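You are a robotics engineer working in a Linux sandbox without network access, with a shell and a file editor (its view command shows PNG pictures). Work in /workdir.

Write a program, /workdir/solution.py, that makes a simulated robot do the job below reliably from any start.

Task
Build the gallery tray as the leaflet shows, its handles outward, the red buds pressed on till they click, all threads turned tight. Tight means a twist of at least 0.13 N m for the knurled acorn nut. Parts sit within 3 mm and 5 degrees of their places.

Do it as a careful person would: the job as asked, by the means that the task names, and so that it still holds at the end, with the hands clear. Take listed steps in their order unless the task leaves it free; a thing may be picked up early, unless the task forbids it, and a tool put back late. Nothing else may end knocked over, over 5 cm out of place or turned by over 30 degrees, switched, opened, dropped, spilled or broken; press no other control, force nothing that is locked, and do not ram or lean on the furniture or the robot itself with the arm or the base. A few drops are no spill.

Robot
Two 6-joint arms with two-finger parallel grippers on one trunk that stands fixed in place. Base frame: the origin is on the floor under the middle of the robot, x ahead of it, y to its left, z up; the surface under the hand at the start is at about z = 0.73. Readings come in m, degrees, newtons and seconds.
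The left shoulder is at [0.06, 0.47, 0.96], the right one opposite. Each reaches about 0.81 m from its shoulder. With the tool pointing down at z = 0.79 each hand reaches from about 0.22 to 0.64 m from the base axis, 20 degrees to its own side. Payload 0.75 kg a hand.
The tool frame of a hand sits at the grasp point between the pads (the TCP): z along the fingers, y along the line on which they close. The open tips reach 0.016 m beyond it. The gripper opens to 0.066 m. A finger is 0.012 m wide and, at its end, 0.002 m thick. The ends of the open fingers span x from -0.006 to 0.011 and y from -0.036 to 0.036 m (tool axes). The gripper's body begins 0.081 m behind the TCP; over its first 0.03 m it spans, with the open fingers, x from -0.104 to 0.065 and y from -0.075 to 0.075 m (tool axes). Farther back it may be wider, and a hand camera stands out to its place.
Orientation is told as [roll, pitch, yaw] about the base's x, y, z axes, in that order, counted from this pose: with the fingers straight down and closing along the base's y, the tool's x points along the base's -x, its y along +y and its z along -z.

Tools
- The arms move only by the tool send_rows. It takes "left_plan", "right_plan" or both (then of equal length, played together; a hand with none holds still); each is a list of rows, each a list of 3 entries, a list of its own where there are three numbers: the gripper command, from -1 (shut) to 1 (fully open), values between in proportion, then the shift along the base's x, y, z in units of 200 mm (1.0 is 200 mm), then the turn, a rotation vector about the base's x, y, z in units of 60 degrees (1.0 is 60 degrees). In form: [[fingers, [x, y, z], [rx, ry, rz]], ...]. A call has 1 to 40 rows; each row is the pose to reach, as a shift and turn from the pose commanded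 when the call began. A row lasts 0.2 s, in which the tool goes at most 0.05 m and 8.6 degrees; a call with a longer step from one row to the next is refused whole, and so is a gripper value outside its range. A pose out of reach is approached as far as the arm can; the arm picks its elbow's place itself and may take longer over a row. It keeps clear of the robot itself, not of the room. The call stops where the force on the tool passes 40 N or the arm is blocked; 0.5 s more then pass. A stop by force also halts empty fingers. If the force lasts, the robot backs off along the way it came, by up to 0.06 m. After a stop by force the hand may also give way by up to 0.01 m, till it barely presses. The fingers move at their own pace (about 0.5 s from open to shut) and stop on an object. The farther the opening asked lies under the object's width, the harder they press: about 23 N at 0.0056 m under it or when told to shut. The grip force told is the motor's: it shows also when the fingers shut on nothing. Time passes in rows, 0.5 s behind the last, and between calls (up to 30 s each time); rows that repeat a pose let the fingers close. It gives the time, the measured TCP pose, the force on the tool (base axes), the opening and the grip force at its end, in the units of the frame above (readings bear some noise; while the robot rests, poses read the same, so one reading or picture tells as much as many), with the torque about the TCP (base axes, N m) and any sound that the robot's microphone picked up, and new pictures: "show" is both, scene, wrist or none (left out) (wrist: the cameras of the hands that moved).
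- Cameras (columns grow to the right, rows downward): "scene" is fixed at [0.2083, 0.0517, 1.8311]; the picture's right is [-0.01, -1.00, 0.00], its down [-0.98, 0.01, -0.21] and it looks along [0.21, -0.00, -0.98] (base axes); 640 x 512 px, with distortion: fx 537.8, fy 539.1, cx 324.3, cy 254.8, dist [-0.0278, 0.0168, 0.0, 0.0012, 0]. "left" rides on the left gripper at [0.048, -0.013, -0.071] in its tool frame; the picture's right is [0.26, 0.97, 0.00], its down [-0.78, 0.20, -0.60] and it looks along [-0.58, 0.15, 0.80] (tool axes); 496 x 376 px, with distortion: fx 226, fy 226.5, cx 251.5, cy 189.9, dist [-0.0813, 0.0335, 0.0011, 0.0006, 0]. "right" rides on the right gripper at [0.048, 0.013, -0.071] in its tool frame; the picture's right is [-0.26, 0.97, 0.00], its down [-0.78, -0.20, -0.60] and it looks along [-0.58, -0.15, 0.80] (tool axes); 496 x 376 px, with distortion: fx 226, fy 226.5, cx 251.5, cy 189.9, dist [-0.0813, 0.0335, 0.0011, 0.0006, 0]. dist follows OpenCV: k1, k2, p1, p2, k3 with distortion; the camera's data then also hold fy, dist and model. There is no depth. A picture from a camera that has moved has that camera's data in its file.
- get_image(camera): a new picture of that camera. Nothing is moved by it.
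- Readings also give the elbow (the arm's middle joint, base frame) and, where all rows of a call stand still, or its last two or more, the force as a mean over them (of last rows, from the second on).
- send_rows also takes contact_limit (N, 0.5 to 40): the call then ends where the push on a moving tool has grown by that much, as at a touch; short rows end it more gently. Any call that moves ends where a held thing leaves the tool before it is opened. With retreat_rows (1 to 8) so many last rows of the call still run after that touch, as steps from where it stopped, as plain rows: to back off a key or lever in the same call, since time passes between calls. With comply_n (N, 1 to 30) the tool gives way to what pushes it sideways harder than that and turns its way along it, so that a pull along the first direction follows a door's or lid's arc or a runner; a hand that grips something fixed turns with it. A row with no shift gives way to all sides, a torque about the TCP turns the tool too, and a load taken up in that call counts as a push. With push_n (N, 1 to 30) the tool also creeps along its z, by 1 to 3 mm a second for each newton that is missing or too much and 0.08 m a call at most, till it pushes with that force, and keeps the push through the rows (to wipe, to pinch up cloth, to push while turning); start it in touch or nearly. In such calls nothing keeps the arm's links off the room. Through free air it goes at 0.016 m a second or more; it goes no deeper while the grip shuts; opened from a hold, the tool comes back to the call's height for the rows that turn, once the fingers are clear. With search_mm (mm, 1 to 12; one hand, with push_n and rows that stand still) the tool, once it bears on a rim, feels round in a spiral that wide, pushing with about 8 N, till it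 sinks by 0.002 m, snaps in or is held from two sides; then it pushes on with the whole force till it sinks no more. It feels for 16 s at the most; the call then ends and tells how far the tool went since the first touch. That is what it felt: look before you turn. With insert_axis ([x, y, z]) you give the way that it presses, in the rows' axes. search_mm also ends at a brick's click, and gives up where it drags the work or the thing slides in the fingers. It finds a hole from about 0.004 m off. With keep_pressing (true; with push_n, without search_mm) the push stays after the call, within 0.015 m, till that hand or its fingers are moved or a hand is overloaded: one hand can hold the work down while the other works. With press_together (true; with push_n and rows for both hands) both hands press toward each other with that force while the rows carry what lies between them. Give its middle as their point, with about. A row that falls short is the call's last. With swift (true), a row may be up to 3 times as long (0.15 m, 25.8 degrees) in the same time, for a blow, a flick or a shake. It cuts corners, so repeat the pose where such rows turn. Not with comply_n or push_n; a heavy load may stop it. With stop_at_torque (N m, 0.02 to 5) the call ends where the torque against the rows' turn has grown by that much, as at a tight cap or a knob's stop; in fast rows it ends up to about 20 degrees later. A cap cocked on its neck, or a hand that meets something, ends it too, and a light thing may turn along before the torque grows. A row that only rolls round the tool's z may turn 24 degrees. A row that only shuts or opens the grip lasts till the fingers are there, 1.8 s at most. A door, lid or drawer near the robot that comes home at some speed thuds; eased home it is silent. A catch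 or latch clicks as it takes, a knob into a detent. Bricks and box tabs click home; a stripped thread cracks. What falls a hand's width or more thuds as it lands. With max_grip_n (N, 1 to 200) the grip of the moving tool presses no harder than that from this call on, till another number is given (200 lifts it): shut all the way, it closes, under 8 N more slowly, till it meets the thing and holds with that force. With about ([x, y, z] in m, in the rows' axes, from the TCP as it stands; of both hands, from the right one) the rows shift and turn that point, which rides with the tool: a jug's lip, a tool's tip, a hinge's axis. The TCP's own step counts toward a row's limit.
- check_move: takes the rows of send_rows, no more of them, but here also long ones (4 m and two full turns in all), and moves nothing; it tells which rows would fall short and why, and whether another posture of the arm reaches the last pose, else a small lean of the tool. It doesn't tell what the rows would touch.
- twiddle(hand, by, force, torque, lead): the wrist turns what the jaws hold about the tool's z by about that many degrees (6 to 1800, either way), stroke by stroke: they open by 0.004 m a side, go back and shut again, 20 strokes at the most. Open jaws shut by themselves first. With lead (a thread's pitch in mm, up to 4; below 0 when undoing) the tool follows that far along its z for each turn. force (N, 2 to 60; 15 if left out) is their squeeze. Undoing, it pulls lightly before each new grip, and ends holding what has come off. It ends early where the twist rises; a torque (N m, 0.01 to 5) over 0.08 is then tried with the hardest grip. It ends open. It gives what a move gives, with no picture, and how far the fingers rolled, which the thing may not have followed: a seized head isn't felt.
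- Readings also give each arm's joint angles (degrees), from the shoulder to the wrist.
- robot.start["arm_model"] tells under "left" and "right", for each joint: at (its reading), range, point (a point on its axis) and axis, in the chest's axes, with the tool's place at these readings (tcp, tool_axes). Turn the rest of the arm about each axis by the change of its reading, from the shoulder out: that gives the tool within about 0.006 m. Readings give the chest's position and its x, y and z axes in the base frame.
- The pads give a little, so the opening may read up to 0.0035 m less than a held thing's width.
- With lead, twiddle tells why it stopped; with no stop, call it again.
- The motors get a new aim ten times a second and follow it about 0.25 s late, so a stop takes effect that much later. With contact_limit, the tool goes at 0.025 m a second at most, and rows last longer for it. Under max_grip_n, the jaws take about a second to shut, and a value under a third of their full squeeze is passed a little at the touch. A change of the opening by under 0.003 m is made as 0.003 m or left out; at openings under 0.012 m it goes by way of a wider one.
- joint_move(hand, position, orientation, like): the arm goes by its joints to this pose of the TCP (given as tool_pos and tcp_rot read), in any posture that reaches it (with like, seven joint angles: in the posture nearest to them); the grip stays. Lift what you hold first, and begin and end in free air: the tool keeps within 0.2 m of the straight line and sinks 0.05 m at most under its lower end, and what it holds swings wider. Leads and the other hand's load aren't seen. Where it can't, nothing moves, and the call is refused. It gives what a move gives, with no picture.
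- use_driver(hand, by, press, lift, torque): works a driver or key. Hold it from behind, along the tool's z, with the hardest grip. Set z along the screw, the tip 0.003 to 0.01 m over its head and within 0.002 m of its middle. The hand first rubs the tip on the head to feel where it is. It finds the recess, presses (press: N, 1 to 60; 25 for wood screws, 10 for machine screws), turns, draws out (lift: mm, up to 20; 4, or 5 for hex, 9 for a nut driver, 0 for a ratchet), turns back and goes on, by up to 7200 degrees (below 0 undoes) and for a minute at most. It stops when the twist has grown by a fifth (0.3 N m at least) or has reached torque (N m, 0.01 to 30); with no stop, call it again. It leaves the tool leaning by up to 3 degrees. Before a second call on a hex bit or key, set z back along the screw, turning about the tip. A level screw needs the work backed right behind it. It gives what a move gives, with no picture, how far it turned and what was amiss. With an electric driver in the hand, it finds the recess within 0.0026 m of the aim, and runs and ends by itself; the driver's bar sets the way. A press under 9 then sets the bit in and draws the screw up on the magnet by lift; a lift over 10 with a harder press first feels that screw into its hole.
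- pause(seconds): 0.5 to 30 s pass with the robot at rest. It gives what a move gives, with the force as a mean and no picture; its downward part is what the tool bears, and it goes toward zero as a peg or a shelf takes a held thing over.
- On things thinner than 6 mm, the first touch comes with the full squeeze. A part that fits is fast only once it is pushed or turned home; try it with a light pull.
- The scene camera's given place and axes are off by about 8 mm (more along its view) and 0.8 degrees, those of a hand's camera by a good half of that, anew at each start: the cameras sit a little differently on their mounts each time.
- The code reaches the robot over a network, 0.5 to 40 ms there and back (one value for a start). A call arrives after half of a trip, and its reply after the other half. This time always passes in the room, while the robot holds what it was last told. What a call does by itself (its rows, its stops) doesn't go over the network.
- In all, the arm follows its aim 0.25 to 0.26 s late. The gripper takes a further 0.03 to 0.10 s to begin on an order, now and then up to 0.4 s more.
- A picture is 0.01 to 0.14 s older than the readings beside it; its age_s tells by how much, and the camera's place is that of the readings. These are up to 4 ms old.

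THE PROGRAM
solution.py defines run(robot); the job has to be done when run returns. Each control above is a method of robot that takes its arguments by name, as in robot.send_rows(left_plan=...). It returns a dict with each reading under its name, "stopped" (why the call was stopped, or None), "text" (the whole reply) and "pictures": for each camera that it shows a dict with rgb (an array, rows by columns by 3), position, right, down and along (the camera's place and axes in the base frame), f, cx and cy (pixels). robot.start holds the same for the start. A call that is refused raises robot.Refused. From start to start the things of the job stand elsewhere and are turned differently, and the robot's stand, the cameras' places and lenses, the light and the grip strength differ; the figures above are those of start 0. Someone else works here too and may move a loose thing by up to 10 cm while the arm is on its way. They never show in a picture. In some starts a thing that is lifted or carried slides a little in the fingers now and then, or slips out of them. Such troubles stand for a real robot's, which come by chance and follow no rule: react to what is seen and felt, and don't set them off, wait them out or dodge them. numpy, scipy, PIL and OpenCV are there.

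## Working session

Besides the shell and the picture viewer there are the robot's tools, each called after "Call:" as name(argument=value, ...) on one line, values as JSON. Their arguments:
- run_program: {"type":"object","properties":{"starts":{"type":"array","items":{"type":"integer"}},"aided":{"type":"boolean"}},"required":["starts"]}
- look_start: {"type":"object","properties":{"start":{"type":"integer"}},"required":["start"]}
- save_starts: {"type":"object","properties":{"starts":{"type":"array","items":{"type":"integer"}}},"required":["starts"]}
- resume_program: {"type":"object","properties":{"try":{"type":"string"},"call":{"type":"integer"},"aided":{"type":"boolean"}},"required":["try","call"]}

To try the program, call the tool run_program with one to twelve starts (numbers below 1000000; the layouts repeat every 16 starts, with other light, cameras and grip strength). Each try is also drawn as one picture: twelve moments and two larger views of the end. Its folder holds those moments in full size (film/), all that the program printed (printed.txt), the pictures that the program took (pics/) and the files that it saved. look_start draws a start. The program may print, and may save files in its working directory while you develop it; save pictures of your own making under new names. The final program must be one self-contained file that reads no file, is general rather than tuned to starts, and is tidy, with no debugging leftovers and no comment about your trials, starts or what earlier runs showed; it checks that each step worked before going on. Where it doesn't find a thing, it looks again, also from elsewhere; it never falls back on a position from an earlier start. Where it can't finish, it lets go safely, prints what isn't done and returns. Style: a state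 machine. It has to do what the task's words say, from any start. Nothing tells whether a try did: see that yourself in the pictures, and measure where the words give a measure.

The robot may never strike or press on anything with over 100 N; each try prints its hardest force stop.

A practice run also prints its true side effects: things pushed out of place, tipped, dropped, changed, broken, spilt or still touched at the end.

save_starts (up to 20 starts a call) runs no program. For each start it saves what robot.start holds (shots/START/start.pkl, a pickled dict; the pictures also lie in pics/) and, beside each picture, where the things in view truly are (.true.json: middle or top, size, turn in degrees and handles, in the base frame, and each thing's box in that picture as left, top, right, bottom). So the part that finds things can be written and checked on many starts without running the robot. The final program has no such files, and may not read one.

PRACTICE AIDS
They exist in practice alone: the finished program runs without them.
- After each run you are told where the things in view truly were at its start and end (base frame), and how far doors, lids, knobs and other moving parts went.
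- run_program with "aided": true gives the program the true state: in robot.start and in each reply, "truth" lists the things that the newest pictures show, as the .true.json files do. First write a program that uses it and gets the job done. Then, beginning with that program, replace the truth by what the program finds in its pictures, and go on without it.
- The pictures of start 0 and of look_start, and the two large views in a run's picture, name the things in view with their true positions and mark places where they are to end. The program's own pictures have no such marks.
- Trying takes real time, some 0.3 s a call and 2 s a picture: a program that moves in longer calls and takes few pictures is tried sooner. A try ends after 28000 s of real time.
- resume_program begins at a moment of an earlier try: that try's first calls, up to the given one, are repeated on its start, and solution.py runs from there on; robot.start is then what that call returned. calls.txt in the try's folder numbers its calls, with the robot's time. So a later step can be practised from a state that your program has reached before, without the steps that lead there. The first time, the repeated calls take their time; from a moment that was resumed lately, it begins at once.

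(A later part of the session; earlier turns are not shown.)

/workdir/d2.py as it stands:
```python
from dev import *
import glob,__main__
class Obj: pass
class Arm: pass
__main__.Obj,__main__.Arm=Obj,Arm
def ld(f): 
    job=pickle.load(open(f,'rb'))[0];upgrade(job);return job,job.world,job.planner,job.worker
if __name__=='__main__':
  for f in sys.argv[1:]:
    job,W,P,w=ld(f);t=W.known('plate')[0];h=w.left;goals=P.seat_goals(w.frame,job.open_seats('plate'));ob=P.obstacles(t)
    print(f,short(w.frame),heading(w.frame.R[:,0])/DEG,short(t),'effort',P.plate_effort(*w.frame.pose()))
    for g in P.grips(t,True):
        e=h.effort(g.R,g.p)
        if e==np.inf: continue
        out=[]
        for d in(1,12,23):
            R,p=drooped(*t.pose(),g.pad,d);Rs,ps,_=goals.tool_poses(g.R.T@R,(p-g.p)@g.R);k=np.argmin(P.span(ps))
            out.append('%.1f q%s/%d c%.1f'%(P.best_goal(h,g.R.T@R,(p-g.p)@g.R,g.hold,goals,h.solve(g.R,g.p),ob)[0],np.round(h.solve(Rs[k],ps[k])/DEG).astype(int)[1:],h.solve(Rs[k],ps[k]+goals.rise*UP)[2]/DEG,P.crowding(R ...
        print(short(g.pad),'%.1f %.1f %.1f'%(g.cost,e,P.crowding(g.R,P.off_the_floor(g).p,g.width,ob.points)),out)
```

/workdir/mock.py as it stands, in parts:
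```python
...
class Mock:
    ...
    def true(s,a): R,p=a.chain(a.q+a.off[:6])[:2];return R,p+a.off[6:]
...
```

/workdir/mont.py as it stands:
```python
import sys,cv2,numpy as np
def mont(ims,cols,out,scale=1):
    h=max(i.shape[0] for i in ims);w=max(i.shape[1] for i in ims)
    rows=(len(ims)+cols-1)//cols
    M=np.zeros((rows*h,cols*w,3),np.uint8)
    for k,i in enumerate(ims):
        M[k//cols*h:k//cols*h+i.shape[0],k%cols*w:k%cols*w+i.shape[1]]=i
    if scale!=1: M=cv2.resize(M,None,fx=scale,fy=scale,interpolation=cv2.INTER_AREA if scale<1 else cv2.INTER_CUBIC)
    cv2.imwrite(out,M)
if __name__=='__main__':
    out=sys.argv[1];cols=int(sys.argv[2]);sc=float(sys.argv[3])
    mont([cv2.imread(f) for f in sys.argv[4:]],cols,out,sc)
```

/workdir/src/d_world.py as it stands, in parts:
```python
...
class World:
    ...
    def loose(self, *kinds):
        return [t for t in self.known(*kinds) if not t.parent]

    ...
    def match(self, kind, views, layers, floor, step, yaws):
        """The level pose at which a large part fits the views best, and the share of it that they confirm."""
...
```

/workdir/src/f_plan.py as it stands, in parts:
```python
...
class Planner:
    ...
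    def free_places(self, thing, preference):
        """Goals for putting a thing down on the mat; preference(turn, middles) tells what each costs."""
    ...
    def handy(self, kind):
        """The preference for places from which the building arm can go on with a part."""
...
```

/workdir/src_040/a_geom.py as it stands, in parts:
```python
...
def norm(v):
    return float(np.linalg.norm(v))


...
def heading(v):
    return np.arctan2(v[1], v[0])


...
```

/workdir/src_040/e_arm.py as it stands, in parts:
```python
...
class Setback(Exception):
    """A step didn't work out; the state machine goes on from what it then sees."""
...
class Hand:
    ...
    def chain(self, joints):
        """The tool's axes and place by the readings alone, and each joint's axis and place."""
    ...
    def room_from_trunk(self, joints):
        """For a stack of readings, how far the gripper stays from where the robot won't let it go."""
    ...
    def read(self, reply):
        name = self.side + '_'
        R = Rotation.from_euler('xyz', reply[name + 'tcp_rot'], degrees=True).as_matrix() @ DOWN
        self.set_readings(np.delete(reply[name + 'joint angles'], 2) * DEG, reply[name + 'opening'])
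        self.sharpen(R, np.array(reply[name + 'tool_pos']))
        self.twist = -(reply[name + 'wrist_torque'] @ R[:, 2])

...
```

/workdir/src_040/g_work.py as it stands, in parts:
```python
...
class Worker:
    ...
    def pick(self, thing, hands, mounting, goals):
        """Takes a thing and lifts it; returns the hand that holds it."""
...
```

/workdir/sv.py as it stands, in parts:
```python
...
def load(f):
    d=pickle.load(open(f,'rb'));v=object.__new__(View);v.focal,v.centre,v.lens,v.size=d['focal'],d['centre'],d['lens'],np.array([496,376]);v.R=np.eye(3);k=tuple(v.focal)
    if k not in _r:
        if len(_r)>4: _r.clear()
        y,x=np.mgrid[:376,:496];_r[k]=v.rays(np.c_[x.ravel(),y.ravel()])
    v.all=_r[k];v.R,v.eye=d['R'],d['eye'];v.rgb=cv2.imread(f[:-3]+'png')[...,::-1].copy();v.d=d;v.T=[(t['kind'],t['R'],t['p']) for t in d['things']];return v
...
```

```bash
cd /workdir; grep -c "" runs/040_start65/trace.txt; grep -n "SETBACK" runs/040_start65/trace.txt | head -5 | cut -c1-150; for r in runs/03[5-9]* runs/040*; do grep -H "SETBACK.*\(left the tool\|slipped\)" $r/trace.txt 2>/dev/null | sed 's/runs.//; s/.trace.txt//; s/  */ /g' | cut -c1-90; done; python - <<'E'
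import json,glob
for s in (100,101,102):
    f=glob.glob(f'shots/{s}/pics/*scene*.true.json')[0];d=json.load(open(f))
    d=d['things'] if isinstance(d,dict) and 'things' in d else d
    print([ (t['name'],t.get('middle',t.get('centre',t.get('top')))) for t in d][:30])
    break
E
grep -n "BOARD\b.*=\|TABLE_TOP.*=" src/*.py | head
```

```text
478
268: 185  255.5     SETBACK stopped in row 7 (left hand): the held thing left the tool; the commanded pose is now the measured one
035_start37: 110 199.8 SETBACK stopped in row 3 (left hand): the held thing left the tool;
035_start37: 188 300.5 SETBACK stopped in row 5 (left hand): the held thing left the tool;
035_start37: 367 532.9 SETBACK stopped in row 8 (right hand): the held thing left the tool
035_start37: 382 554.8 SETBACK stopped in row 3 (right hand): the held thing left the tool
035_start37: 422 616.7 SETBACK stopped in row 6 (left hand): the held thing left the tool;
035_start37: 484 698.9 SETBACK stopped in row 6 (left hand): the held thing left the tool;
035_start37: 708 1075.1 SETBACK stopped in row 13 (left hand): the held thing left the too
035_start38: 627 971.2 SETBACK stopped in row 8 (left hand): the held thing left the tool;
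035_start41: 289 428.7 SETBACK stopped in row 4 (right hand): the held thing left the tool
035_start41: 305 452.5 SETBACK stopped in row 4 (right hand): the held thing left the tool
035_start41: 320 475.4 SETBACK stopped in row 4 (right hand): the held thing left the tool
035_start41: 648 1002.2 SETBACK stopped in row 25 (left hand): the held thing left the too
035_start42: 119 239.5 SETBACK the frame slipped out of the fingers
036_start37: 694 1007.5 SETBACK stopped in row 6 (left hand): the held thing left the tool
036_start37: 708 1025.6 SETBACK stopped in row 2 (left hand): the held thing left the tool
036_start37:1085 1609.9 SETBACK stopped in row 5 (left hand): the held thing left the tool
036_start37:1098 1626.7 SETBACK stopped in row 5 (left hand): the held thing left the tool
036_start37:1110 1643.0 SETBACK stopped in row 5 (left hand): the held thing left the tool
036_start37:1122 1659.1 SETBACK stopped in row 4 (left hand): the held thing left the tool
036_start37:1136 1676.7 SETBACK stopped in row 4 (left hand): the held thing left the tool
036_start37:1149 1693.3 SETBACK stopped in row 4 (left hand): the held thing left the tool
038_start45: 66 118.3 SETBACK the frame slipped out of the fingers
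038_start45: 358 532.7 SETBACK stopped in row 9 (left hand): the held thing left the tool;
038_start45: 426 639.7 SETBACK the handle slipped out of the fingers
038_start51: 150 238.5 SETBACK the frame slipped out of the fingers
038_start51: 189 298.4 SETBACK stopped in row 5 (left hand): the held thing left the tool;
038_start51: 466 686.5 SETBACK stopped in row 11 (left hand): the held thing left the tool
038_start51: 532 782.3 SETBACK stopped in row 12 (left hand): the held thing left the tool
038_start53: 68 122.5 SETBACK the frame slipped out of the fingers
038_start53: 250 397.5 SETBACK stopped in row 7 (left hand): the held thing left the tool;
038_start53: 482 726.4 SETBACK stopped in row 20 (right hand): the held thing left the too
038_start53: 526 817.0 SETBACK the handle slipped out of the fingers
040_start55: 231 336.6 SETBACK stopped in row 5 (left hand): the held thing left the tool;
040_start55: 834 1239.6 SETBACK stopped in row 5 (right hand): the held thing left the too
040_start58: 81 141.7 SETBACK the frame slipped out of the fingers
040_start58:1054 1568.2 SETBACK stopped in row 10 (left hand): the held thing left the too
040_start59: 350 501.9 SETBACK stopped in row 8 (right hand): the held thing left the tool
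040_start63: 36 64.4 SETBACK stopped in row 12 (left hand): the held thing left the tool; 
040_start63: 95 177.4 SETBACK the baluster slipped out of the fingers
040_start63: 96 178.3 SETBACK stopped in row 1 (left hand): the held thing left the tool; 
040_start63: 134 233.4 SETBACK stopped in row 4 (left hand): the held thing left the tool;
040_start64: 347 510.4 SETBACK stopped in row 7 (left hand): the held thing left the tool;
040_start65: 185 255.5 SETBACK stopped in row 7 (left hand): the held thing left the tool;
040_start66: 70 122.0 SETBACK the frame slipped out of the fingers
040_start66: 966 1435.7 SETBACK stopped in row 29 (left hand): the held thing left the too
040_start67: 830 1206.3 SETBACK stopped in row 20 (right hand): the held thing left the to
[('cast foot frame', [0.54, 0.095, 0.779]), ('chased oblong plate', [0.54, 0.388, 0.747]), ('baluster', [0.403, 0.225, 0.755]), ('baluster', [0.325, 0.241, 0.755]), ('baluster', [0.352, 0.344, 0.755]), ('baluster', [0.301, 0.059, 0.745]), ('baluster', [0.298, 0.189, 0.745]), ('baluster', [0.39, 0.381, 0.755]), ('gallery rail', [0.54, -0.202, 0.751]), ('scroll handle', [0.375, -0.297, 0.756]), ('scroll handle', [0.341, 0.496, 0.756]), ('rosette', [0.403, -0.04, 0.744]), ('rosette', [0.305, -0.048, 0.741]), ('knurled acorn nut', [0.33, 0.001, 0.749]), ('knurled acorn nut', [0.381, -0.198, 0.749]), ('knurled acorn nut', [0.289, -0.131, 0.739])]
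src/b_models.py:151:TABLE_TOP = .73
src/b_models.py:153:BOARD = np.array([438, 164]) * MM
src/f_plan.py:458:        costs[abs((ps - self.world.mat.p) @ self.mat_axes()[:, 0]) > BOARD[0]] = np.inf
```

```bash
cd /workdir; ./tt 040_start65 176 192 200 | cut -c1-170; cat > sl.py <<'E'
"""slips: where a small part was let go and where it lay at the next truth"""
import re,glob,pickle,numpy as np
for f in sorted(glob.glob('runs/03[5-9]*/trace.txt')+glob.glob('runs/04*/trace.txt')):
    L=open(f).read().split('\n');run=f.split('/')[1];last=None
    for i,l in enumerate(L):
        m=re.match(r'\s*(\d+)\s+([\d.]+)\s+fingers \[\] ->',l)
        if m:last=float(m[2])
        if 'SETBACK' in l and ('left the tool' in l or 'slipped' in l):
            t=float(l.split()[1]);fo=[x for x in L[i:i+4] if 'forget' in x];gr=[x for x in L[max(0,i-30):i] if 'grasp' in x]
            ad=[x for x in L[i:i+40] if fo and ' add '+fo[0].split('[')[1].split('@')[0] in x]
            print(run,l.split()[0],'dt %.1f'%(t-last),gr and re.sub(r'\s+',' ',gr[-1].split('grasp')[1].split(',')[0]),'at',fo and re.sub(r'\s+',' ',fo[0].split('@')[1]),'->',ad and re.sub(r'\s+',' ',ad[0].split('@')[1]))
E
python sl.py
```

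```text
 176 243.1 fingers [0.0225] -> 22.4
 177 245.1 go l 1 [471. 442.5 864.1] miss [1.2 0.1 -0.1] [0.1 -0.2 -0.3] op22.4 Fz-3
 178 245.1 look l 178 plat:0.95/383 fram:0.80/78 | frame[-1. 1.7 -0. ]t0/0
 178 245.1 ===== baluster
 178 245.1 grasp [baluster@[296 299 730],[left]]
 179 248.6 go l 2 [294.2 296.5 788.3] miss [-1.7 0.7 -0. ] [0.3 -0.2 0.2] op30.4 Fz2
 180 248.6 look l 180 plat:0.97/47 fram:0.64/6 | frame[-1. 1.7 -0. ]t0/0
 181 250.1 go l 1 [294.2 296.5 766.1] miss [-0.1 0. 0.3] [-0.1 -0.2 -0.1] op30.4 Fz3
 182 251.1 line_up 0.1 [0.1 0. 0. ] h5.2
 183 252.2 sink 761.1 miss -1.8 off [-1.6 0.6 -1.8] op30.4 Fz2
 184 253.1 fingers [] -> 14.8
 184 253.1 mount [[seat-baluster[-112 -45],seat-baluster[112 -45],seat-baluster[0 -72]]]
 184 253.1 engage []
 185 255.5 !! stopped in row 7 (left hand): the held thing left the tool
 185 255.5 SETBACK stopped in row 7 (left hand): the held thing left the tool
 185 255.5 lower [left]
 185 255.5 forget [baluster@[306 300 836]]
 186 256.8 fingers [0.007] -> 6.0
 188 259.1 joint_move left None [0.31, 0.2952, 0.9067] [-0.8, 1.4, -123.1]
 188 259.1 go l 1 [303.1 298. 900. ] miss [3.7 -3.2 6.1] [-0.5 -0.6 -0. ] op6.0 Fz1
 188 259.1 ===== baluster
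 188 259.1 grasp [baluster@[325 25 740],[left]]
 189 263.3 go l 2 [322.6 25.9 798.3] miss [-1.2 0.1 -0.3] [-0. -0.2 -0. ] op29.9 Fz2
 190 263.3 look l 190 | 
 191 264.6 go l 1 [322.5 25.9 798. ] miss [1. -0.3 0.2] [0.1 -0.1 0.1] op29.9 Fz1
 192 266.0 go l 1 [322.5 25.9 776. ] miss [0. 0.5 0.1] [0. 0.1 -0.2] op29.9 Fz2
035_start37 110 dt 4.5  [plate@[576 401 740] at [573 404 784]] -> []
035_start37 188 dt 1.8  [baluster@[386 227 740] at [386 227 817]] -> [384 227 740] t2
035_start37 367 dt 6.0  [rail@[ 539 -201 747] at [ 539 -199 859]] -> []
035_start37 382 dt 4.7  [rail@[ 536 -218 748] at [ 538 -221 797]] -> []
035_start37 422 dt 5.2  [rail@[455 66 740] at [466 57 841]] -> []
035_start37 484 dt 2.1  [handle@[320 495 739] at [326 494 839]] -> []
035_start37 708 dt 4.2 [] at [] -> []
035_start38 627 dt 3.8 [] at [] -> []
035_start41 289 dt 5.0  [rail@[ 547 -243 747] at [ 548 -244 823]] -> []
035_start41 305 dt 5.0  [rail@[ 546 -238 747] at [ 547 -240 817]] -> []
035_start41 320 dt 5.1  [rail@[ 545 -235 748] at [ 544 -237 821]] -> []
035_start41 648 dt 6.0  [nut@[349 115 749] at [355 101 771]] -> []
035_start42 119 dt 17.5  [frame@[575 21 736] at [486 80 793]] -> []
036_start37 694 dt 2.5 [] at [] -> []
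036_start37 708 dt 3.3 [] at [] -> []
036_start37 1085 dt 2.2 [] at [] -> []
036_start37 1098 dt 2.4 [] at [] -> []
036_start37 1110 dt 2.4 [] at [] -> []
036_start37 1122 dt 2.4 [] at [] -> []
036_start37 1136 dt 2.5 [] at [] -> []
036_start37 1149 dt 2.3 [] at [] -> []
038_start45 66 dt 15.7  [frame@[590 87 735] at [538 133 792]] -> []
038_start45 358 dt 2.8  [handle@[369 527 740] at [436 533 838]] -> []
038_start45 426 dt 7.4  [handle@[394 545 738] at [531 320 844]] -> [533 333 740] t0
038_start51 150 dt 14.3  [frame@[560 94 735] at [454 78 791]] -> []
038_start51 189 dt 5.0  [plate@[622 373 741] at [616 374 804]] -> []
038_start51 466 dt 3.0  [rail@[476 26 741] at [478 24 791]] -> []
038_start51 532 dt 3.5  [handle@[376 20 740] at [468 193 839]] -> []
038_start53 68 dt 13.0  [frame@[583 152 735] at [495 108 790]] -> []
038_start53 250 dt 2.3  [baluster@[327 110 740] at [335 113 832]] -> []
038_start53 482 dt 4.9  [handle@[ 361 -303 740] at [377 10 838]] -> [392 15 740] t0
038_start53 526 dt 5.9  [handle@[393 15 742] at [499 255 843]] -> [473 246 740] t0
040_start55 231 dt 2.0  [baluster@[317 239 739] at [317 241 835]] -> [319 242 740] t89
040_start55 834 dt 2.3  [nut@[ 447 -245 749] at [ 448 -242 860]] -> [524 338 740] t0
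040_start58 81 dt 7.2  [frame@[575 19 735] at [515 68 770]] -> []
040_start58 1054 dt 50.4 [] at [512 328 872]] -> []
040_start59 350 dt 2.7  [handle@[ 371 -292 740] at [ 379 -276 853]] -> [ 370 -293 738] t4
040_start63 36 dt 3.3  [handle@[372 383 740] at [365 390 836]] -> []
040_start63 95 dt 8.7  [baluster@[438 175 740] at [328 247 763]] -> [332 253 740] t3
040_start63 96 dt 9.6  [baluster@[438 175 740] at [] -> []
040_start63 134 dt 20.4  [plate@[540 339 740] at [537 41 831]] -> []
040_start64 347 dt 2.3  [handle@[363 288 740] at [372 285 835]] -> [366 288 746] t41
040_start65 185 dt 2.4  [baluster@[296 299 730] at [306 300 836]] -> []
040_start66 70 dt 21.6  [frame@[563 81 735] at [496 128 750]] -> []
040_start66 966 dt 6.5  [bud@[302 -17 743] at [379 77 768]] -> [498 371 740] t0
040_start67 830 dt 5.2  [nut@[ 320 -242 749] at [ 351 -117 867]] -> []
```

```bash
cd /workdir; sed -n '/^ *22[6-9] /,/^ *242 /p' runs/040_start55/trace.txt | head -40| sed 's/  */ /g' | cut -c1-220; sed -n '/^ *28[5-9] /,/^ *293 /p' runs/040_start55/trace.txt | head -20 | sed 's/  */ /g' | cut -c1-200
```

```text
 226 330.7 go l 1 [323. 240.3 751.8] miss [ 2.3 -0.2 0.7] [-0.1 -0.1 0.3] op29.8 Fz4 q [ 52 25 129 -59 26 -66]
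 228 332.6 line_up 0.2 [-0. 0.2 0. ] h4.5
 229 333.7 sink 746.8 miss -0.3 off [ 0.9 0.8 -0.4] op29.8 Fz3
 230 334.6 fingers [] -> 14.5
 230 334.6 put_down [left]
 231 336.6 !! stopped in row 5 (left hand): the held thing left the tool; the commanded pose is now the measured one []
 231 336.6 SETBACK stopped in row 5 (left hand): the held thing left the tool; the commanded pose is now the measured one
 231 336.6 free_hands []
 231 336.6 lower [left]
 231 336.6 forget [baluster@[317 241 835]]
 231 336.6 let_go [left,0.007,0.05755]
 232 337.6 fingers [0.007] -> 6.0
 234 340.0 joint_move left None [0.3292, 0.2455, 0.9044] [-2.8, 24.1, -173.5]
 234 340.0 go l 1 [323.6 242.6 899.7] miss [ 1.3 -1.2 3.9] [-0.3 -0.4 -0.4] op6.0 Fz-2 q [ 52 1 124 -30 48 -102]
 234 340.0 ===== baluster
 234 340.0 find [baluster]
 234 340.0 transfer [[baluster@[322 318 741]]]
 234 340.0 pick [baluster@[322 318 741],[left,right],False]
 234 340.0 grasp [baluster@[322 318 741],[left,right]]
 235 343.6 !! stopped in row 10 (left hand): the force on the tool passed its limit at 47 N (the readings are from after the stop) (hand on the robot's body); the commanded pose is now the measured one []
 235 343.6 SETBACK stopped in row 10 (left hand): the force on the tool passed its limit at 47 N (the readings are from after the stop) (hand on the robot's body); the commanded pose is now the measured one
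 235 343.6 free_hands []
 235 343.6 let_go [left,0.007,0.07]
 236 344.9 fingers [0.037] -> 37.0
 238 347.6 joint_move left None [0.3404, 0.3211, 0.8669] [-1.4, 32.1, -178.0]
 238 347.6 go l 1 [331.7 318.2 860.2] miss [ 2.5 -1.5 5.4] [-0.4 -0.7 -0.1] op37.0 Fz-0 q [ 42 -4 143 -55 28 -89]
 238 347.6 ===== baluster
 238 347.6 find [baluster]
 238 347.6 transfer [[baluster@[322 318 741]]]
 238 347.6 pick [baluster@[322 318 741],[left,right],False]
 238 347.6 grasp [baluster@[322 318 741],[left,right]]
 240 356.6 go l 2 [335.2 318.9 777.6] miss [-0.9 1.3 -1.5] [0.2 0.1 0.4] op30.0 Fz1 q [ 41 16 145 -99 22 137]
 241 356.6 forget [handle@[391 426 740]]
 241 356.6 add baluster@[319 242 740] t89
 241 356.6 look l 241 plat:0.99/89 fram:0.73/75 hand:0.21/75X | frame[0.9 0.5 0. ]t0/0
 242 359.3 go l 1 [335.2 320.2 756.3] miss [-0.7 0.6 -0.5] [ 0.2 0.3 -0.2] op30.0 Fz2 q [ 40 20 145 -113 22 150]
 285 420.1 line_up 3.2 [2.4 2.1 0. ] h6.9
 287 422.3 sink 746.6 miss -0.9 off [ 4.4 1.9 -0.9] op29.5 Fz4
 288 423.2 fingers [] -> 14.5
 288 423.2 put_down [left]
 291 424.9 SETBACK the arm fell short of its aim
 291 424.9 free_hands []
 293 426.9 joint_move left None [0.3325, 0.2454, 0.85] [-2.9, 30.0, -174.7]
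```

```bash
cd /workdir; sed -n '232,236p;288,292p' runs/040_start55/calls.txt | cut -c1-260; grep -n "^ *28[89] \|^ *29[01] " runs/040_start55/trace.txt | sed 's/  */ /g' | cut -c1-200; cat rp.py | head -20; python - <<'E'
from dev import *
from d2 import ld
job,W,P,w=ld('runs/040_start55/ck/0234.pkl');h=w.left
rec=[]
h.follow=lambda path,t:(rec.append(path),(_ for _ in ()).throw(Setback('x')))
t=min(W.loose('baluster'),key=lambda t:norm(t.p-[.322,.318,.741]))
try: w.pick(t,W.hands,False,lambda t:P.free_places(t,P.handy('baluster')))
except Setback: pass
p=rec[0]
for q,r in zip(p[:30:2],h.room_from_trunk(p[:30:2])): print(np.round(q/DEG),np.round(h.chain(q)[1]*1e3),round(r*1e3))
E
```

```text
232 337.6 s send_rows
233 339.3 s send_rows
234 340.0 s joint_move
235 343.6 s send_rows
236 344.9 s send_rows
288 423.2 s send_rows
289 424.2 s send_rows
290 424.9 s send_rows
291 425.7 s send_rows
292 426.9 s joint_move
432: 288 423.2 fingers [] -> 14.5
433: 288 423.2 put_down [left]
434: 291 424.9 SETBACK the arm fell short of its aim
435: 291 424.9 free_hands []
"""rp.py run ck until: exact replay of a run from a checkpoint (same code and weights), for import"""
import dev,os,pickle,numpy as np,cv2
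class Rep:
    class Refused(Exception): pass
    def __init__(s,run,n,until):
        s.dir=f'/workdir/runs/{run}';s.rows={m:r for m,k,r in pickle.load(open(s.dir+'/rows.pkl','rb'))};s.start={'t':0};s.until=until;s.n=n
    def nxt(s):
        s.n+=1
        if s.n>s.until: raise dev.Halt('until')
    def send_rows(s,**k): s.nxt();return dict(s.rows[s.n],text='')
    joint_move=send_rows
    def get_image(s,camera):
        s.nxt();d=pickle.load(open(f'{s.dir}/snap/{s.n:04d}.pkl','rb'));h=getattr(dev.JOB.worker,camera);R,p=h.chain(d['joints'])[:2];C=R@h.mount[0]
        return dict(truth=d['truth'],pictures={camera:dict(rgb=cv2.imread(f'{s.dir}/snap/{s.n:04d}.png')[...,::-1].copy(),position=p+R@h.mount[1],right=C[:,0],down=C[:,1],along=C[:,2],f=d['focal'][0],fy=d['focal'][1],cx=d['centre'][0],cy=d['centre'][1],dist=d['lens'])})
def replay(run,ck,until,**cfg):
    os.makedirs('/workdir/mk/rp',exist_ok=True);os.chdir('/workdir/mk/rp')
    j=dev.run(Rep(run,ck,until),dict(resume=f'/workdir/runs/{run}/ck/{ck:04d}.pkl',snap=0,steps=0,**cfg));os.chdir('/workdir');return j
[  52.    1.  124.  -30.   48. -102.] [329. 246. 904.] 54
[ 48.  -0. 133. -41.  39. -96.] [342. 284. 881.] 45
[ 43.  -2. 143. -53.  29. -90.] [336. 319. 856.] 24
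[ 43.   1. 145. -63.  27. -79.] [334. 323. 839.] 11
[ 43.  12. 146. -90.  24. -50.] [337. 321. 797.] 13
[  42.   16.  146. -102.   23.  -39.] [338. 321. 777.] 15
```

```bash
cd /workdir; ./tt 040_start67 796 845 200 | cut -c1-150 | grep -v "roll\|line_up" | tail -52 | head -44
```

```text
 796 1152.8 go l 1 [406.2 367.8 838.3] miss [0.7 0.4 -0.6] [0. -0.1 0.2] op16.5 Fz-4
 797 1154.1 sink 828.8 miss 3.4 off [1.1 0.3 -6.3] op16.5 Fz4
 797 1154.1 feel_in -> True
 797 1154.1 engage -> True
 799 1158.2 attach [nut@[406 370 810],seat-nut[112 45]]
 799 1158.2 tighten [seat-nut[112 45]]
 800 1158.9 fingers [0.026] -> 26.7
 801 1160.4 go l 1 [402.8 367.3 842.4] miss [-0.4 -0.7 0.3] [0.1 -0.2 0.1] op26.7 Fz-2
 803 1164.0 add nut@[426 328 782] t123
 803 1164.0 look l 803 plat:0.00/43X rail:0.85/203 fram:0.65/15 nut:0.03/56X | frame[0.1 1.5 0.2]t0/0
 804 1165.2 go l 1 [404.6 367.4 841.4] miss [-0.9 1.9 -0.3] [0. 0.3 -0. ] op26.7 Fz1
 810 1171.1 sink 833.4 miss -0.1 off [0.8 -0.2 -0.1] op26.7 Fz1
 811 1172.0 fingers [] -> 0.0
 811 1172.0 leave [seat-nut[112 45]]
 812 1173.0 fingers [0.007] -> 6.1
 813 1174.5 go l 1 [406.2 367. 872.8] miss [1.9 -0.4 -0.3] [-0.1 -0.2 0. ] op6.1 Fz-3
 814 1174.5 look l 814 plat:0.84/42 rail:0.83/252 fram:0.65/14 nut:0.09/43X | frame[0.1 1.4 0.2]t0/0
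 815 1177.1 go l 1 [400.1 371.3 928.6] miss [0.8 1.3 0.6] [-0.1 -0.2 0.1] op66.1 Fz-3
 816 1177.1 look l 816 plat:0.64/159 rail:0.78/200 fram:0.41/9X nut:0.06/34X | frame[0.3 1.7 0.2]t0/0
 817 1179.8 go l 1 [414.1 414.6 916.7] miss [1.6 -0.9 0.5] [0.3 -0.4 -0.1] op66.1 Fz1
 818 1179.8 look l 818 plat:0.77/126 rail:0.85/269 fram:0.89/6 nut:0.10/32X | frame[0.4 1.7 0.2]t0/0
 819 1183.9 go l 1 [412.5 369.8 928.5] miss [-0.5 -0.4 -0.6] [-0.2 0.3 0. ] op66.1 Fz-0
 820 1183.9 look l 820 plat:0.93/256 rail:0.89/343/s24 fram:0.48/20X nut:0.14/34X | frame[0.4 1.6 0.2]t0/0
 820 1183.9 forget [nut@[406 367 815]]
 820 1183.9 SETBACK the nut is not on its stud
 821 1184.9 fingers [0.066] -> 66.1
 822 1185.8 go l 1 [413. 368.1 933.3] miss [-0.4 -0.1 -0.4] [-0. 0. -0.1] op66.1 Fz-3
 822 1185.8 ===== nut
 822 1185.8 transfer [[nut@[293 -162 739],nut@[320 -242 749],nut@[426 328 781]]]
 822 1185.8 grasp [nut@[320 -242 749],[left,right]]
 823 1190.3 go l 1 [310. 460. 950.] miss [1. 0.1 -1.1] [0.1 0. -0.2] op66.1 Fz0
 825 1196.1 look r 825 | 
 828 1200.2 sink 756.6 miss -0.8 off [-3.2 -2.5 -0.9] op31.6 Fz2
 829 1201.1 fingers [] -> 17.1
 829 1201.1 put_down [right]
 830 1206.3 !! stopped in row 20 (right hand): the held thing left the tool
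 830 1206.3 SETBACK stopped in row 20 (right hand): the held thing left the tool
 830 1206.3 lower [right]
 830 1206.3 forget [nut@[351 -117 867]]
 831 1207.3 fingers [0.007] -> 6.1
 833 1209.3 joint_move right None [0.3663, -0.1328, 0.9081] [32.5, 9.5, -25.1]
 833 1209.3 ===== nut
 833 1209.3 transfer [[nut@[291 -147 740],nut@[426 328 781]]]
 833 1209.3 grasp [nut@[291 -147 740],[left,right]]
```

```bash
cd /workdir; ./tt 040_start67 783 800 200 | cut -c1-170; ./tt 040_start57 383 408 200 | cut -c1-190 | grep -v "look r"
```

```text
 783 1133.5 go l 1 [353.8 65.6 791.6] miss [0.2 -0.1 -0.6] [0.1 0.3 0. ] op31.6 Fz2
 784 1135.0 go l 1 [353.8 65.6 763. ] miss [-0.8 1.3 -0.7] [0.2 0.1 -0.1] op31.6 Fz2
 785 1136.0 line_up 0.4 [-0.1 -0.4 0. ] h4.1
 786 1137.1 sink 758.0 miss 0.3 off [0.4 -0.9 0.3] op31.6 Fz1
 787 1138.0 fingers [] -> 16.5
 787 1138.0 mount [[seat-nut[112 45],seat-nut[-112 45],seat-nut[112 -45]]]
 787 1138.0 engage []
 789 1146.7 go l 3 [402.9 367.8 864.3] miss [-0.2 -0.1 0.6] [-0.1 -0.1 0.1] op16.5 Fz2
 790 1146.7 look l 790 plat:0.00/42X rail:0.80/237 fram:0.81/25 balu:0.41/29X nut*:0.48/50X | frame[1.1 1.7 0.2]t0/0 nut[-1.5 3.4 -0. ]t1/179
 791 1148.2 go l 1 [402.9 367.8 848.3] miss [0. 0.2 0.6] [0.2 0.2 -0. ] op16.5 Fz2
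 792 1148.2 look l 792 rail:0.80/210 fram:0.89/14 balu:0.50/35X nut*:0.64/49 | frame[1. 1.7 0.3]t0/0 nut[-5.3 3.1 -2.4]t3/180
 792 1148.2 feel_in [0]
 793 1149.6 go l 1 [403.9 365.2 842.5] miss [-1.4 -1.1 -0.4] [-0.1 -0.2 0.3] op16.5 Fz1
 794 1150.5 line_up 1.1 [1. 0.6 0. ] h3.8
 795 1151.8 sink 833.5 miss 1.3 off [0.8 0.3 -3.7] op16.5 Fz2
 796 1152.8 go l 1 [406.2 367.8 838.3] miss [0.7 0.4 -0.6] [0. -0.1 0.2] op16.5 Fz-4
 796 1152.8 line_up 1.1 [1. 0.3 0. ] h-0.8
 797 1154.1 sink 828.8 miss 3.4 off [1.1 0.3 -6.3] op16.5 Fz4
 797 1154.1 feel_in -> True
 797 1154.1 engage -> True
 798 1157.4 roll 319 q6 -163 twist 0.092 op 16.8 [407.4 372.3 830.3]
 799 1158.2 attach [nut@[406 370 810],seat-nut[112 45]]
 799 1158.2 tighten [seat-nut[112 45]]
 800 1158.9 fingers [0.026] -> 26.7
 383 541.7 look l 383 plat:0.92/40 rail:0.94/115 hand*:0.82/227 | handle[-0.3 1.5 -1.5]t0/1
 383 541.7 slip_on [2]
 384 542.8 go l 1 [521.9 215.7 839.8] miss [-0.1 0.7 -0.7] [-0. 0. 0.] op18.5 Fz-2
 386 544.7 line_up 0.5 [0.2 0.4 0. ] h2.2
 387 546.2 sink 825.8 miss 8.2 off [0.2 0.8 -0.9] op18.5 Fz7
 388 546.2 look l 388 plat:0.81/37 rail:0.91/102 hand*:0.82/227 | handle[-0.8 2.4 -1.2]t0/1
 389 552.2 wiggle miss [-1.4 2.4 -1.3]
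 390 552.2 look l 390 plat:0.71/43 rail:0.92/126 hand*:0.79/232 | handle[-0.3 2.3 -1.4]t0/1
 390 552.2 slip_on -> False
 391 553.6 go l 1 [520.5 218.4 845.9] miss [-0.5 -0. -0.8] [-0. 0.1 0. ] T op18.5 Fz-4
 392 554.8 go l 1 [522.1 215.6 863. ] miss [0.1 0.3 1.6] [-0. 0. -0.1] op18.5 Fz-4
 393 554.8 look l 393 plat:0.97/73 rail:0.86/215/s22 fram:0.47/15X hand*:0.80/226 | frame[-1.1 0.9 0. ]t0/0 handle[-0.7 1.9 -1.4]t1/1
 394 556.3 go l 1 [522.3 215.3 854.3] miss [-0.9 -0.2 -0.2] [-0.1 -0. 0.2] op18.5 Fz2
 395 556.3 look l 395 plat:0.91/58 rail:0.84/169 hand*:0.79/225 | handle[-0.2 2.1 -1.4]t0/1
 396 557.6 go l 1 [522.1 215.6 846.3] miss [-0.3 0.8 -0.4] [0.1 0.1 0. ] op18.5 Fz1
 397 557.6 look l 397 plat:0.81/46 rail:0.91/138 hand*:0.82/226 | handle[-0.5 1.5 -0.5]t0/1
 398 558.8 go l 1 [522.2 215.6 841.2] miss [0.4 0.1 0. ] [-0.1 0. 0.1] op18.5 Fz1
 399 558.8 look l 399 plat:0.95/40 rail:0.94/115 hand*:0.82/228 | handle[-0.5 1.3 -1.3]t0/1
 399 558.8 slip_on [3]
 400 559.9 go l 1 [522.1 215.6 839.5] miss [0.3 -0. 0.6] [-0.1 -0.1 0.1] op18.5 Fz1
 401 560.8 line_up 0.6 [-0.4 0.4 0. ] h5.3
 402 562.5 sink 825.5 miss 8.3 off [0.4 0.8 -0.7] op18.5 Fz7
 403 562.5 look l 403 plat:0.73/38 rail:0.93/110 hand*:0.81/231 | handle[-0.4 2. -1.6]t0/1
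 404 568.5 wiggle miss [-0.4 1.6 -1.5]
 405 568.5 look l 405 plat:0.86/33 rail:0.94/119 hand*:0.77/234 | handle[-0.4 1.3 -1.2]t0/1
 405 568.5 slip_on -> False
 406 570.0 go l 1 [521.6 217.3 845.5] miss [-0.3 0.1 -1.6] [-0.1 -0.1 -0.1] T op18.5 Fz-4
 406 570.0 engage -> False
 406 570.0 SETBACK the handle does not go on
 407 571.1 go l 1 [521.3 217.5 853.1] miss [-1.1 0.5 -1.8] [0. 0. -0.] op18.5 Fz-4
 407 571.1 put_down [left]
 408 573.9 go l 2 [427.1 124.8 778.6] miss [0.8 1.5 0. ] [-0.1 -0.2 0.1] op18.5 Fz1
```

```bash
cd /workdir; python - <<'E'
from dev import *
import glob
for f in sorted(glob.glob('runs/040_start57/snap/0[34]*.pkl')):
    n=int(f[-8:-4])
    if not (355<n<440): continue
    d=pickle.load(open(f,'rb'))
    hs=[t for t in d['things'] if t['kind']=='handle' and t['p'][2]>.8];fr=[t for t in d['things'] if t['kind']=='frame'][0]
    tf=[u for u in d['truth'] if 'frame' in u['name'] or 'rail' in u['name']]
    for t in hs:
        us=[u for u in d['truth'] if 'handle' in u['name'] and norm(np.array(u['centre'])-t['p'])<.03]
        if us: print(n,'handle yaw %.1f'%(heading(t['R'][:,0])/DEG),{k:v for k,v in us[0].items() if k in('turn','yaw','tilt')},'frame %.1f'%(heading(fr['R'][:,0])/DEG),[u.get('turn',u.get('yaw')) for u in tf])
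E
grep -h "slip_on ->" runs/040*/trace.txt | awk '{print $NF}' | sort | uniq -c; for r in runs/040*; do awk '/mount \[/{k=$4; sub(/\[\[seat-/,"",k); sub(/\[.*/,"",k)} /(slip_on|feel_in) ->/{print k,$NF}' $r/trace.txt; done | sort | uniq -c
```

```text
356 handle yaw -91.2 {'yaw': -91.0, 'tilt': 1} frame 89.3 [-91.0, -91.0]
358 handle yaw -90.6 {'yaw': -90.0, 'tilt': 1} frame 89.3 [-91.0, -91.0]
361 handle yaw -90.8 {'yaw': -91.0, 'tilt': 1} frame 89.3 [-91.0, -91.0]
363 handle yaw -90.8 {'yaw': -91.0, 'tilt': 1} frame 89.3 [-91.0, -91.0]
365 handle yaw -90.7 {'yaw': -91.0, 'tilt': 2} frame 89.3 [-91.0, -91.0]
367 handle yaw -90.9 {'yaw': -91.0, 'tilt': 1} frame 89.3 [-91.0, -91.0]
371 handle yaw -90.8 {'yaw': -91.0, 'tilt': 1} frame 89.3 [-91.0, -91.0]
373 handle yaw -90.6 {'yaw': -90.0, 'tilt': 1} frame 89.3 [-91.0, -91.0]
377 handle yaw -90.6 {'yaw': -91.0, 'tilt': 1} frame 89.3 [-91.0, -91.0]
379 handle yaw -90.6 {'yaw': -90.0, 'tilt': 1} frame 89.3 [-91.0, -91.0]
381 handle yaw -90.7 {'yaw': -91.0, 'tilt': 1} frame 89.3 [-91.0, -91.0]
383 handle yaw -90.7 {'yaw': -91.0, 'tilt': 1} frame 89.3 [-91.0, -91.0]
388 handle yaw -90.7 {'yaw': -90.0, 'tilt': 1} frame 89.3 [-91.0, -91.0]
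390 handle yaw -90.8 {'yaw': -90.0, 'tilt': 1} frame 89.3 [-91.0, -91.0]
393 handle yaw -90.5 {'yaw': -90.0, 'tilt': 1} frame 89.3 [-91.0, -91.0]
395 handle yaw -90.6 {'yaw': -90.0, 'tilt': 1} frame 89.3 [-91.0, -91.0]
397 handle yaw -90.7 {'yaw': -90.0, 'tilt': 1} frame 89.3 [-91.0, -91.0]
399 handle yaw -90.6 {'yaw': -90.0, 'tilt': 1} frame 89.3 [-91.0, -91.0]
403 handle yaw -90.7 {'yaw': -90.0, 'tilt': 1} frame 89.3 [-91.0, -91.0]
405 handle yaw -90.9 {'yaw': -91.0, 'tilt': 1} frame 89.3 [-91.0, -91.0]
427 handle yaw 90.0 {'yaw': 90.0, 'tilt': 1} frame 89.4 [-91.0, -91.0]
429 handle yaw 89.4 {'yaw': 89.0, 'tilt': 1} frame 89.4 [-91.0, -91.0]
431 handle yaw 89.1 {'yaw': 89.0, 'tilt': 0} frame 89.4 [-91.0, -91.0]
433 handle yaw 89.4 {'yaw': 89.0, 'tilt': 1} frame 89.4 [-91.0, -91.0]
438 handle yaw 89.4 {'yaw': 89.0, 'tilt': 1} frame 89.4 [-91.0, -91.0]
      7 False
    126 True
     65 baluster True
      3 bud False
     18 bud True
      6 handle False
     20 handle True
     10 nut False
     41 nut True
     11 plate True
      1 rail False
     10 rail True
     20 rosette True
```

```bash
cd /workdir; for r in runs/040*; do awk -v R=$r '/mount \[/{k=$4; sub(/\[\[seat-/,"",k); sub(/\[.*/,"",k)} /(slip_on|feel_in) -> False/{printf "%s:%s:%s ", substr(R,15),k,$1}' $r/trace.txt; done; echo; ./tt 040_start57 352 373 200 | cut -c1-190 | grep -v "look r"; rm -f v/m.png; M=o Z=2 W=3 C=100,0,400,260 python sv.py 040_start57 363 367 381
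```

```text
56:handle:369 57:handle:358 57:handle:373 57:handle:390 57:handle:405 57:handle:486 58:nut:738 58:bud:1028 58:bud:1048 59:nut:432 59:nut:554 59:nut:672 61:nut:487 61:nut:869 64:nut:833 66:rail:361 67:nut:870 67:nut:1022 67:nut:1151 67:bud:1371 
 352 508.4 look l 352 plat:0.79/42 rail:0.91/96 hand*:0.82/228 | handle[0.4 2. -0.7]t0/1
 352 508.4 slip_on [0]
 353 509.6 go l 1 [522.1 216.1 839.9] miss [-0.2 0.3 -0.5] [0.1 0.2 0.2] op18.5 Fz-3
 354 510.5 line_up 0.3 [-0. -0.2 0. ] h4.5
 355 512.2 sink 825.9 miss 8.0 off [-0.6 0.3 -0.9] op18.5 Fz7
 356 512.2 look l 356 plat:0.88/37 rail:0.82/100 hand*:0.80/224 | handle[0.2 2.1 -1.3]t0/1
 357 518.2 wiggle miss [-2.1 0.2 -1.2]
 358 518.2 look l 358 plat:0.77/40 rail:0.88/120 hand*:0.82/224 | handle[-0.6 2.1 -0.9]t0/1
 358 518.2 slip_on -> False
 359 519.7 go l 1 [520. 216.2 846. ] miss [-1.2 0.4 -0.8] [0. 0.1 0.1] T op18.5 Fz-4
 360 520.8 go l 1 [522.7 216. 862.8] miss [-0.4 1.7 -2.7] [-0.1 0.1 -0.1] op18.5 Fz-5
 361 520.8 look l 361 plat:0.89/68 rail:0.82/184 fram:0.66/12 hand*:0.83/222 | frame[-0.9 1.2 0. ]t0/0 handle[-0.8 1.5 -1.1]t0/1
 362 522.1 go l 1 [522. 215.7 854.6] miss [-0.9 -0.2 0.8] [-0. 0.1 0. ] op18.5 Fz2
 363 522.1 look l 363 plat:0.95/57 rail:0.84/157 hand*:0.81/222 | handle[-0.7 2.2 -1.2]t0/1
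 364 523.5 go l 1 [522.1 215.8 846.7] miss [-1.2 -0.4 -0.1] [0.2 0.2 -0. ] op18.5 Fz1
 365 523.5 look l 365 plat:0.92/49 rail:0.89/136 hand*:0.82/222 | handle[0. 2.5 -1.2]t1/2
 366 524.6 go l 1 [522.1 215.9 841.7] miss [-0.4 -0.1 0.8] [0.1 0.2 -0.2] op18.5 Fz0
 367 524.6 look l 367 plat:0.95/40 rail:0.93/117/s17 hand*:0.85/224 | handle[-0.2 1.7 -1.3]t0/1
 367 524.6 slip_on [1]
 368 525.8 go l 1 [522.1 215.9 839.9] miss [0.1 0.3 0.8] [0. 0.1 -0.1] op18.5 Fz1
 369 526.7 line_up 0.3 [0.1 0.2 0. ] h4.8
 370 528.4 sink 825.9 miss 8.1 off [1. 0.1 -0.9] op18.5 Fz8
 371 528.4 look l 371 plat:0.75/40 rail:0.91/98 hand*:0.84/225 | handle[0.4 1.8 -1.4]t0/1
 372 534.3 wiggle miss [-0.7 -0. -1.4]
 373 534.3 look l 373 plat:0.79/38 rail:0.94/118 hand*:0.81/226 | handle[-0.3 1.9 -1.6]t1/1
 373 534.3 slip_on -> False
```

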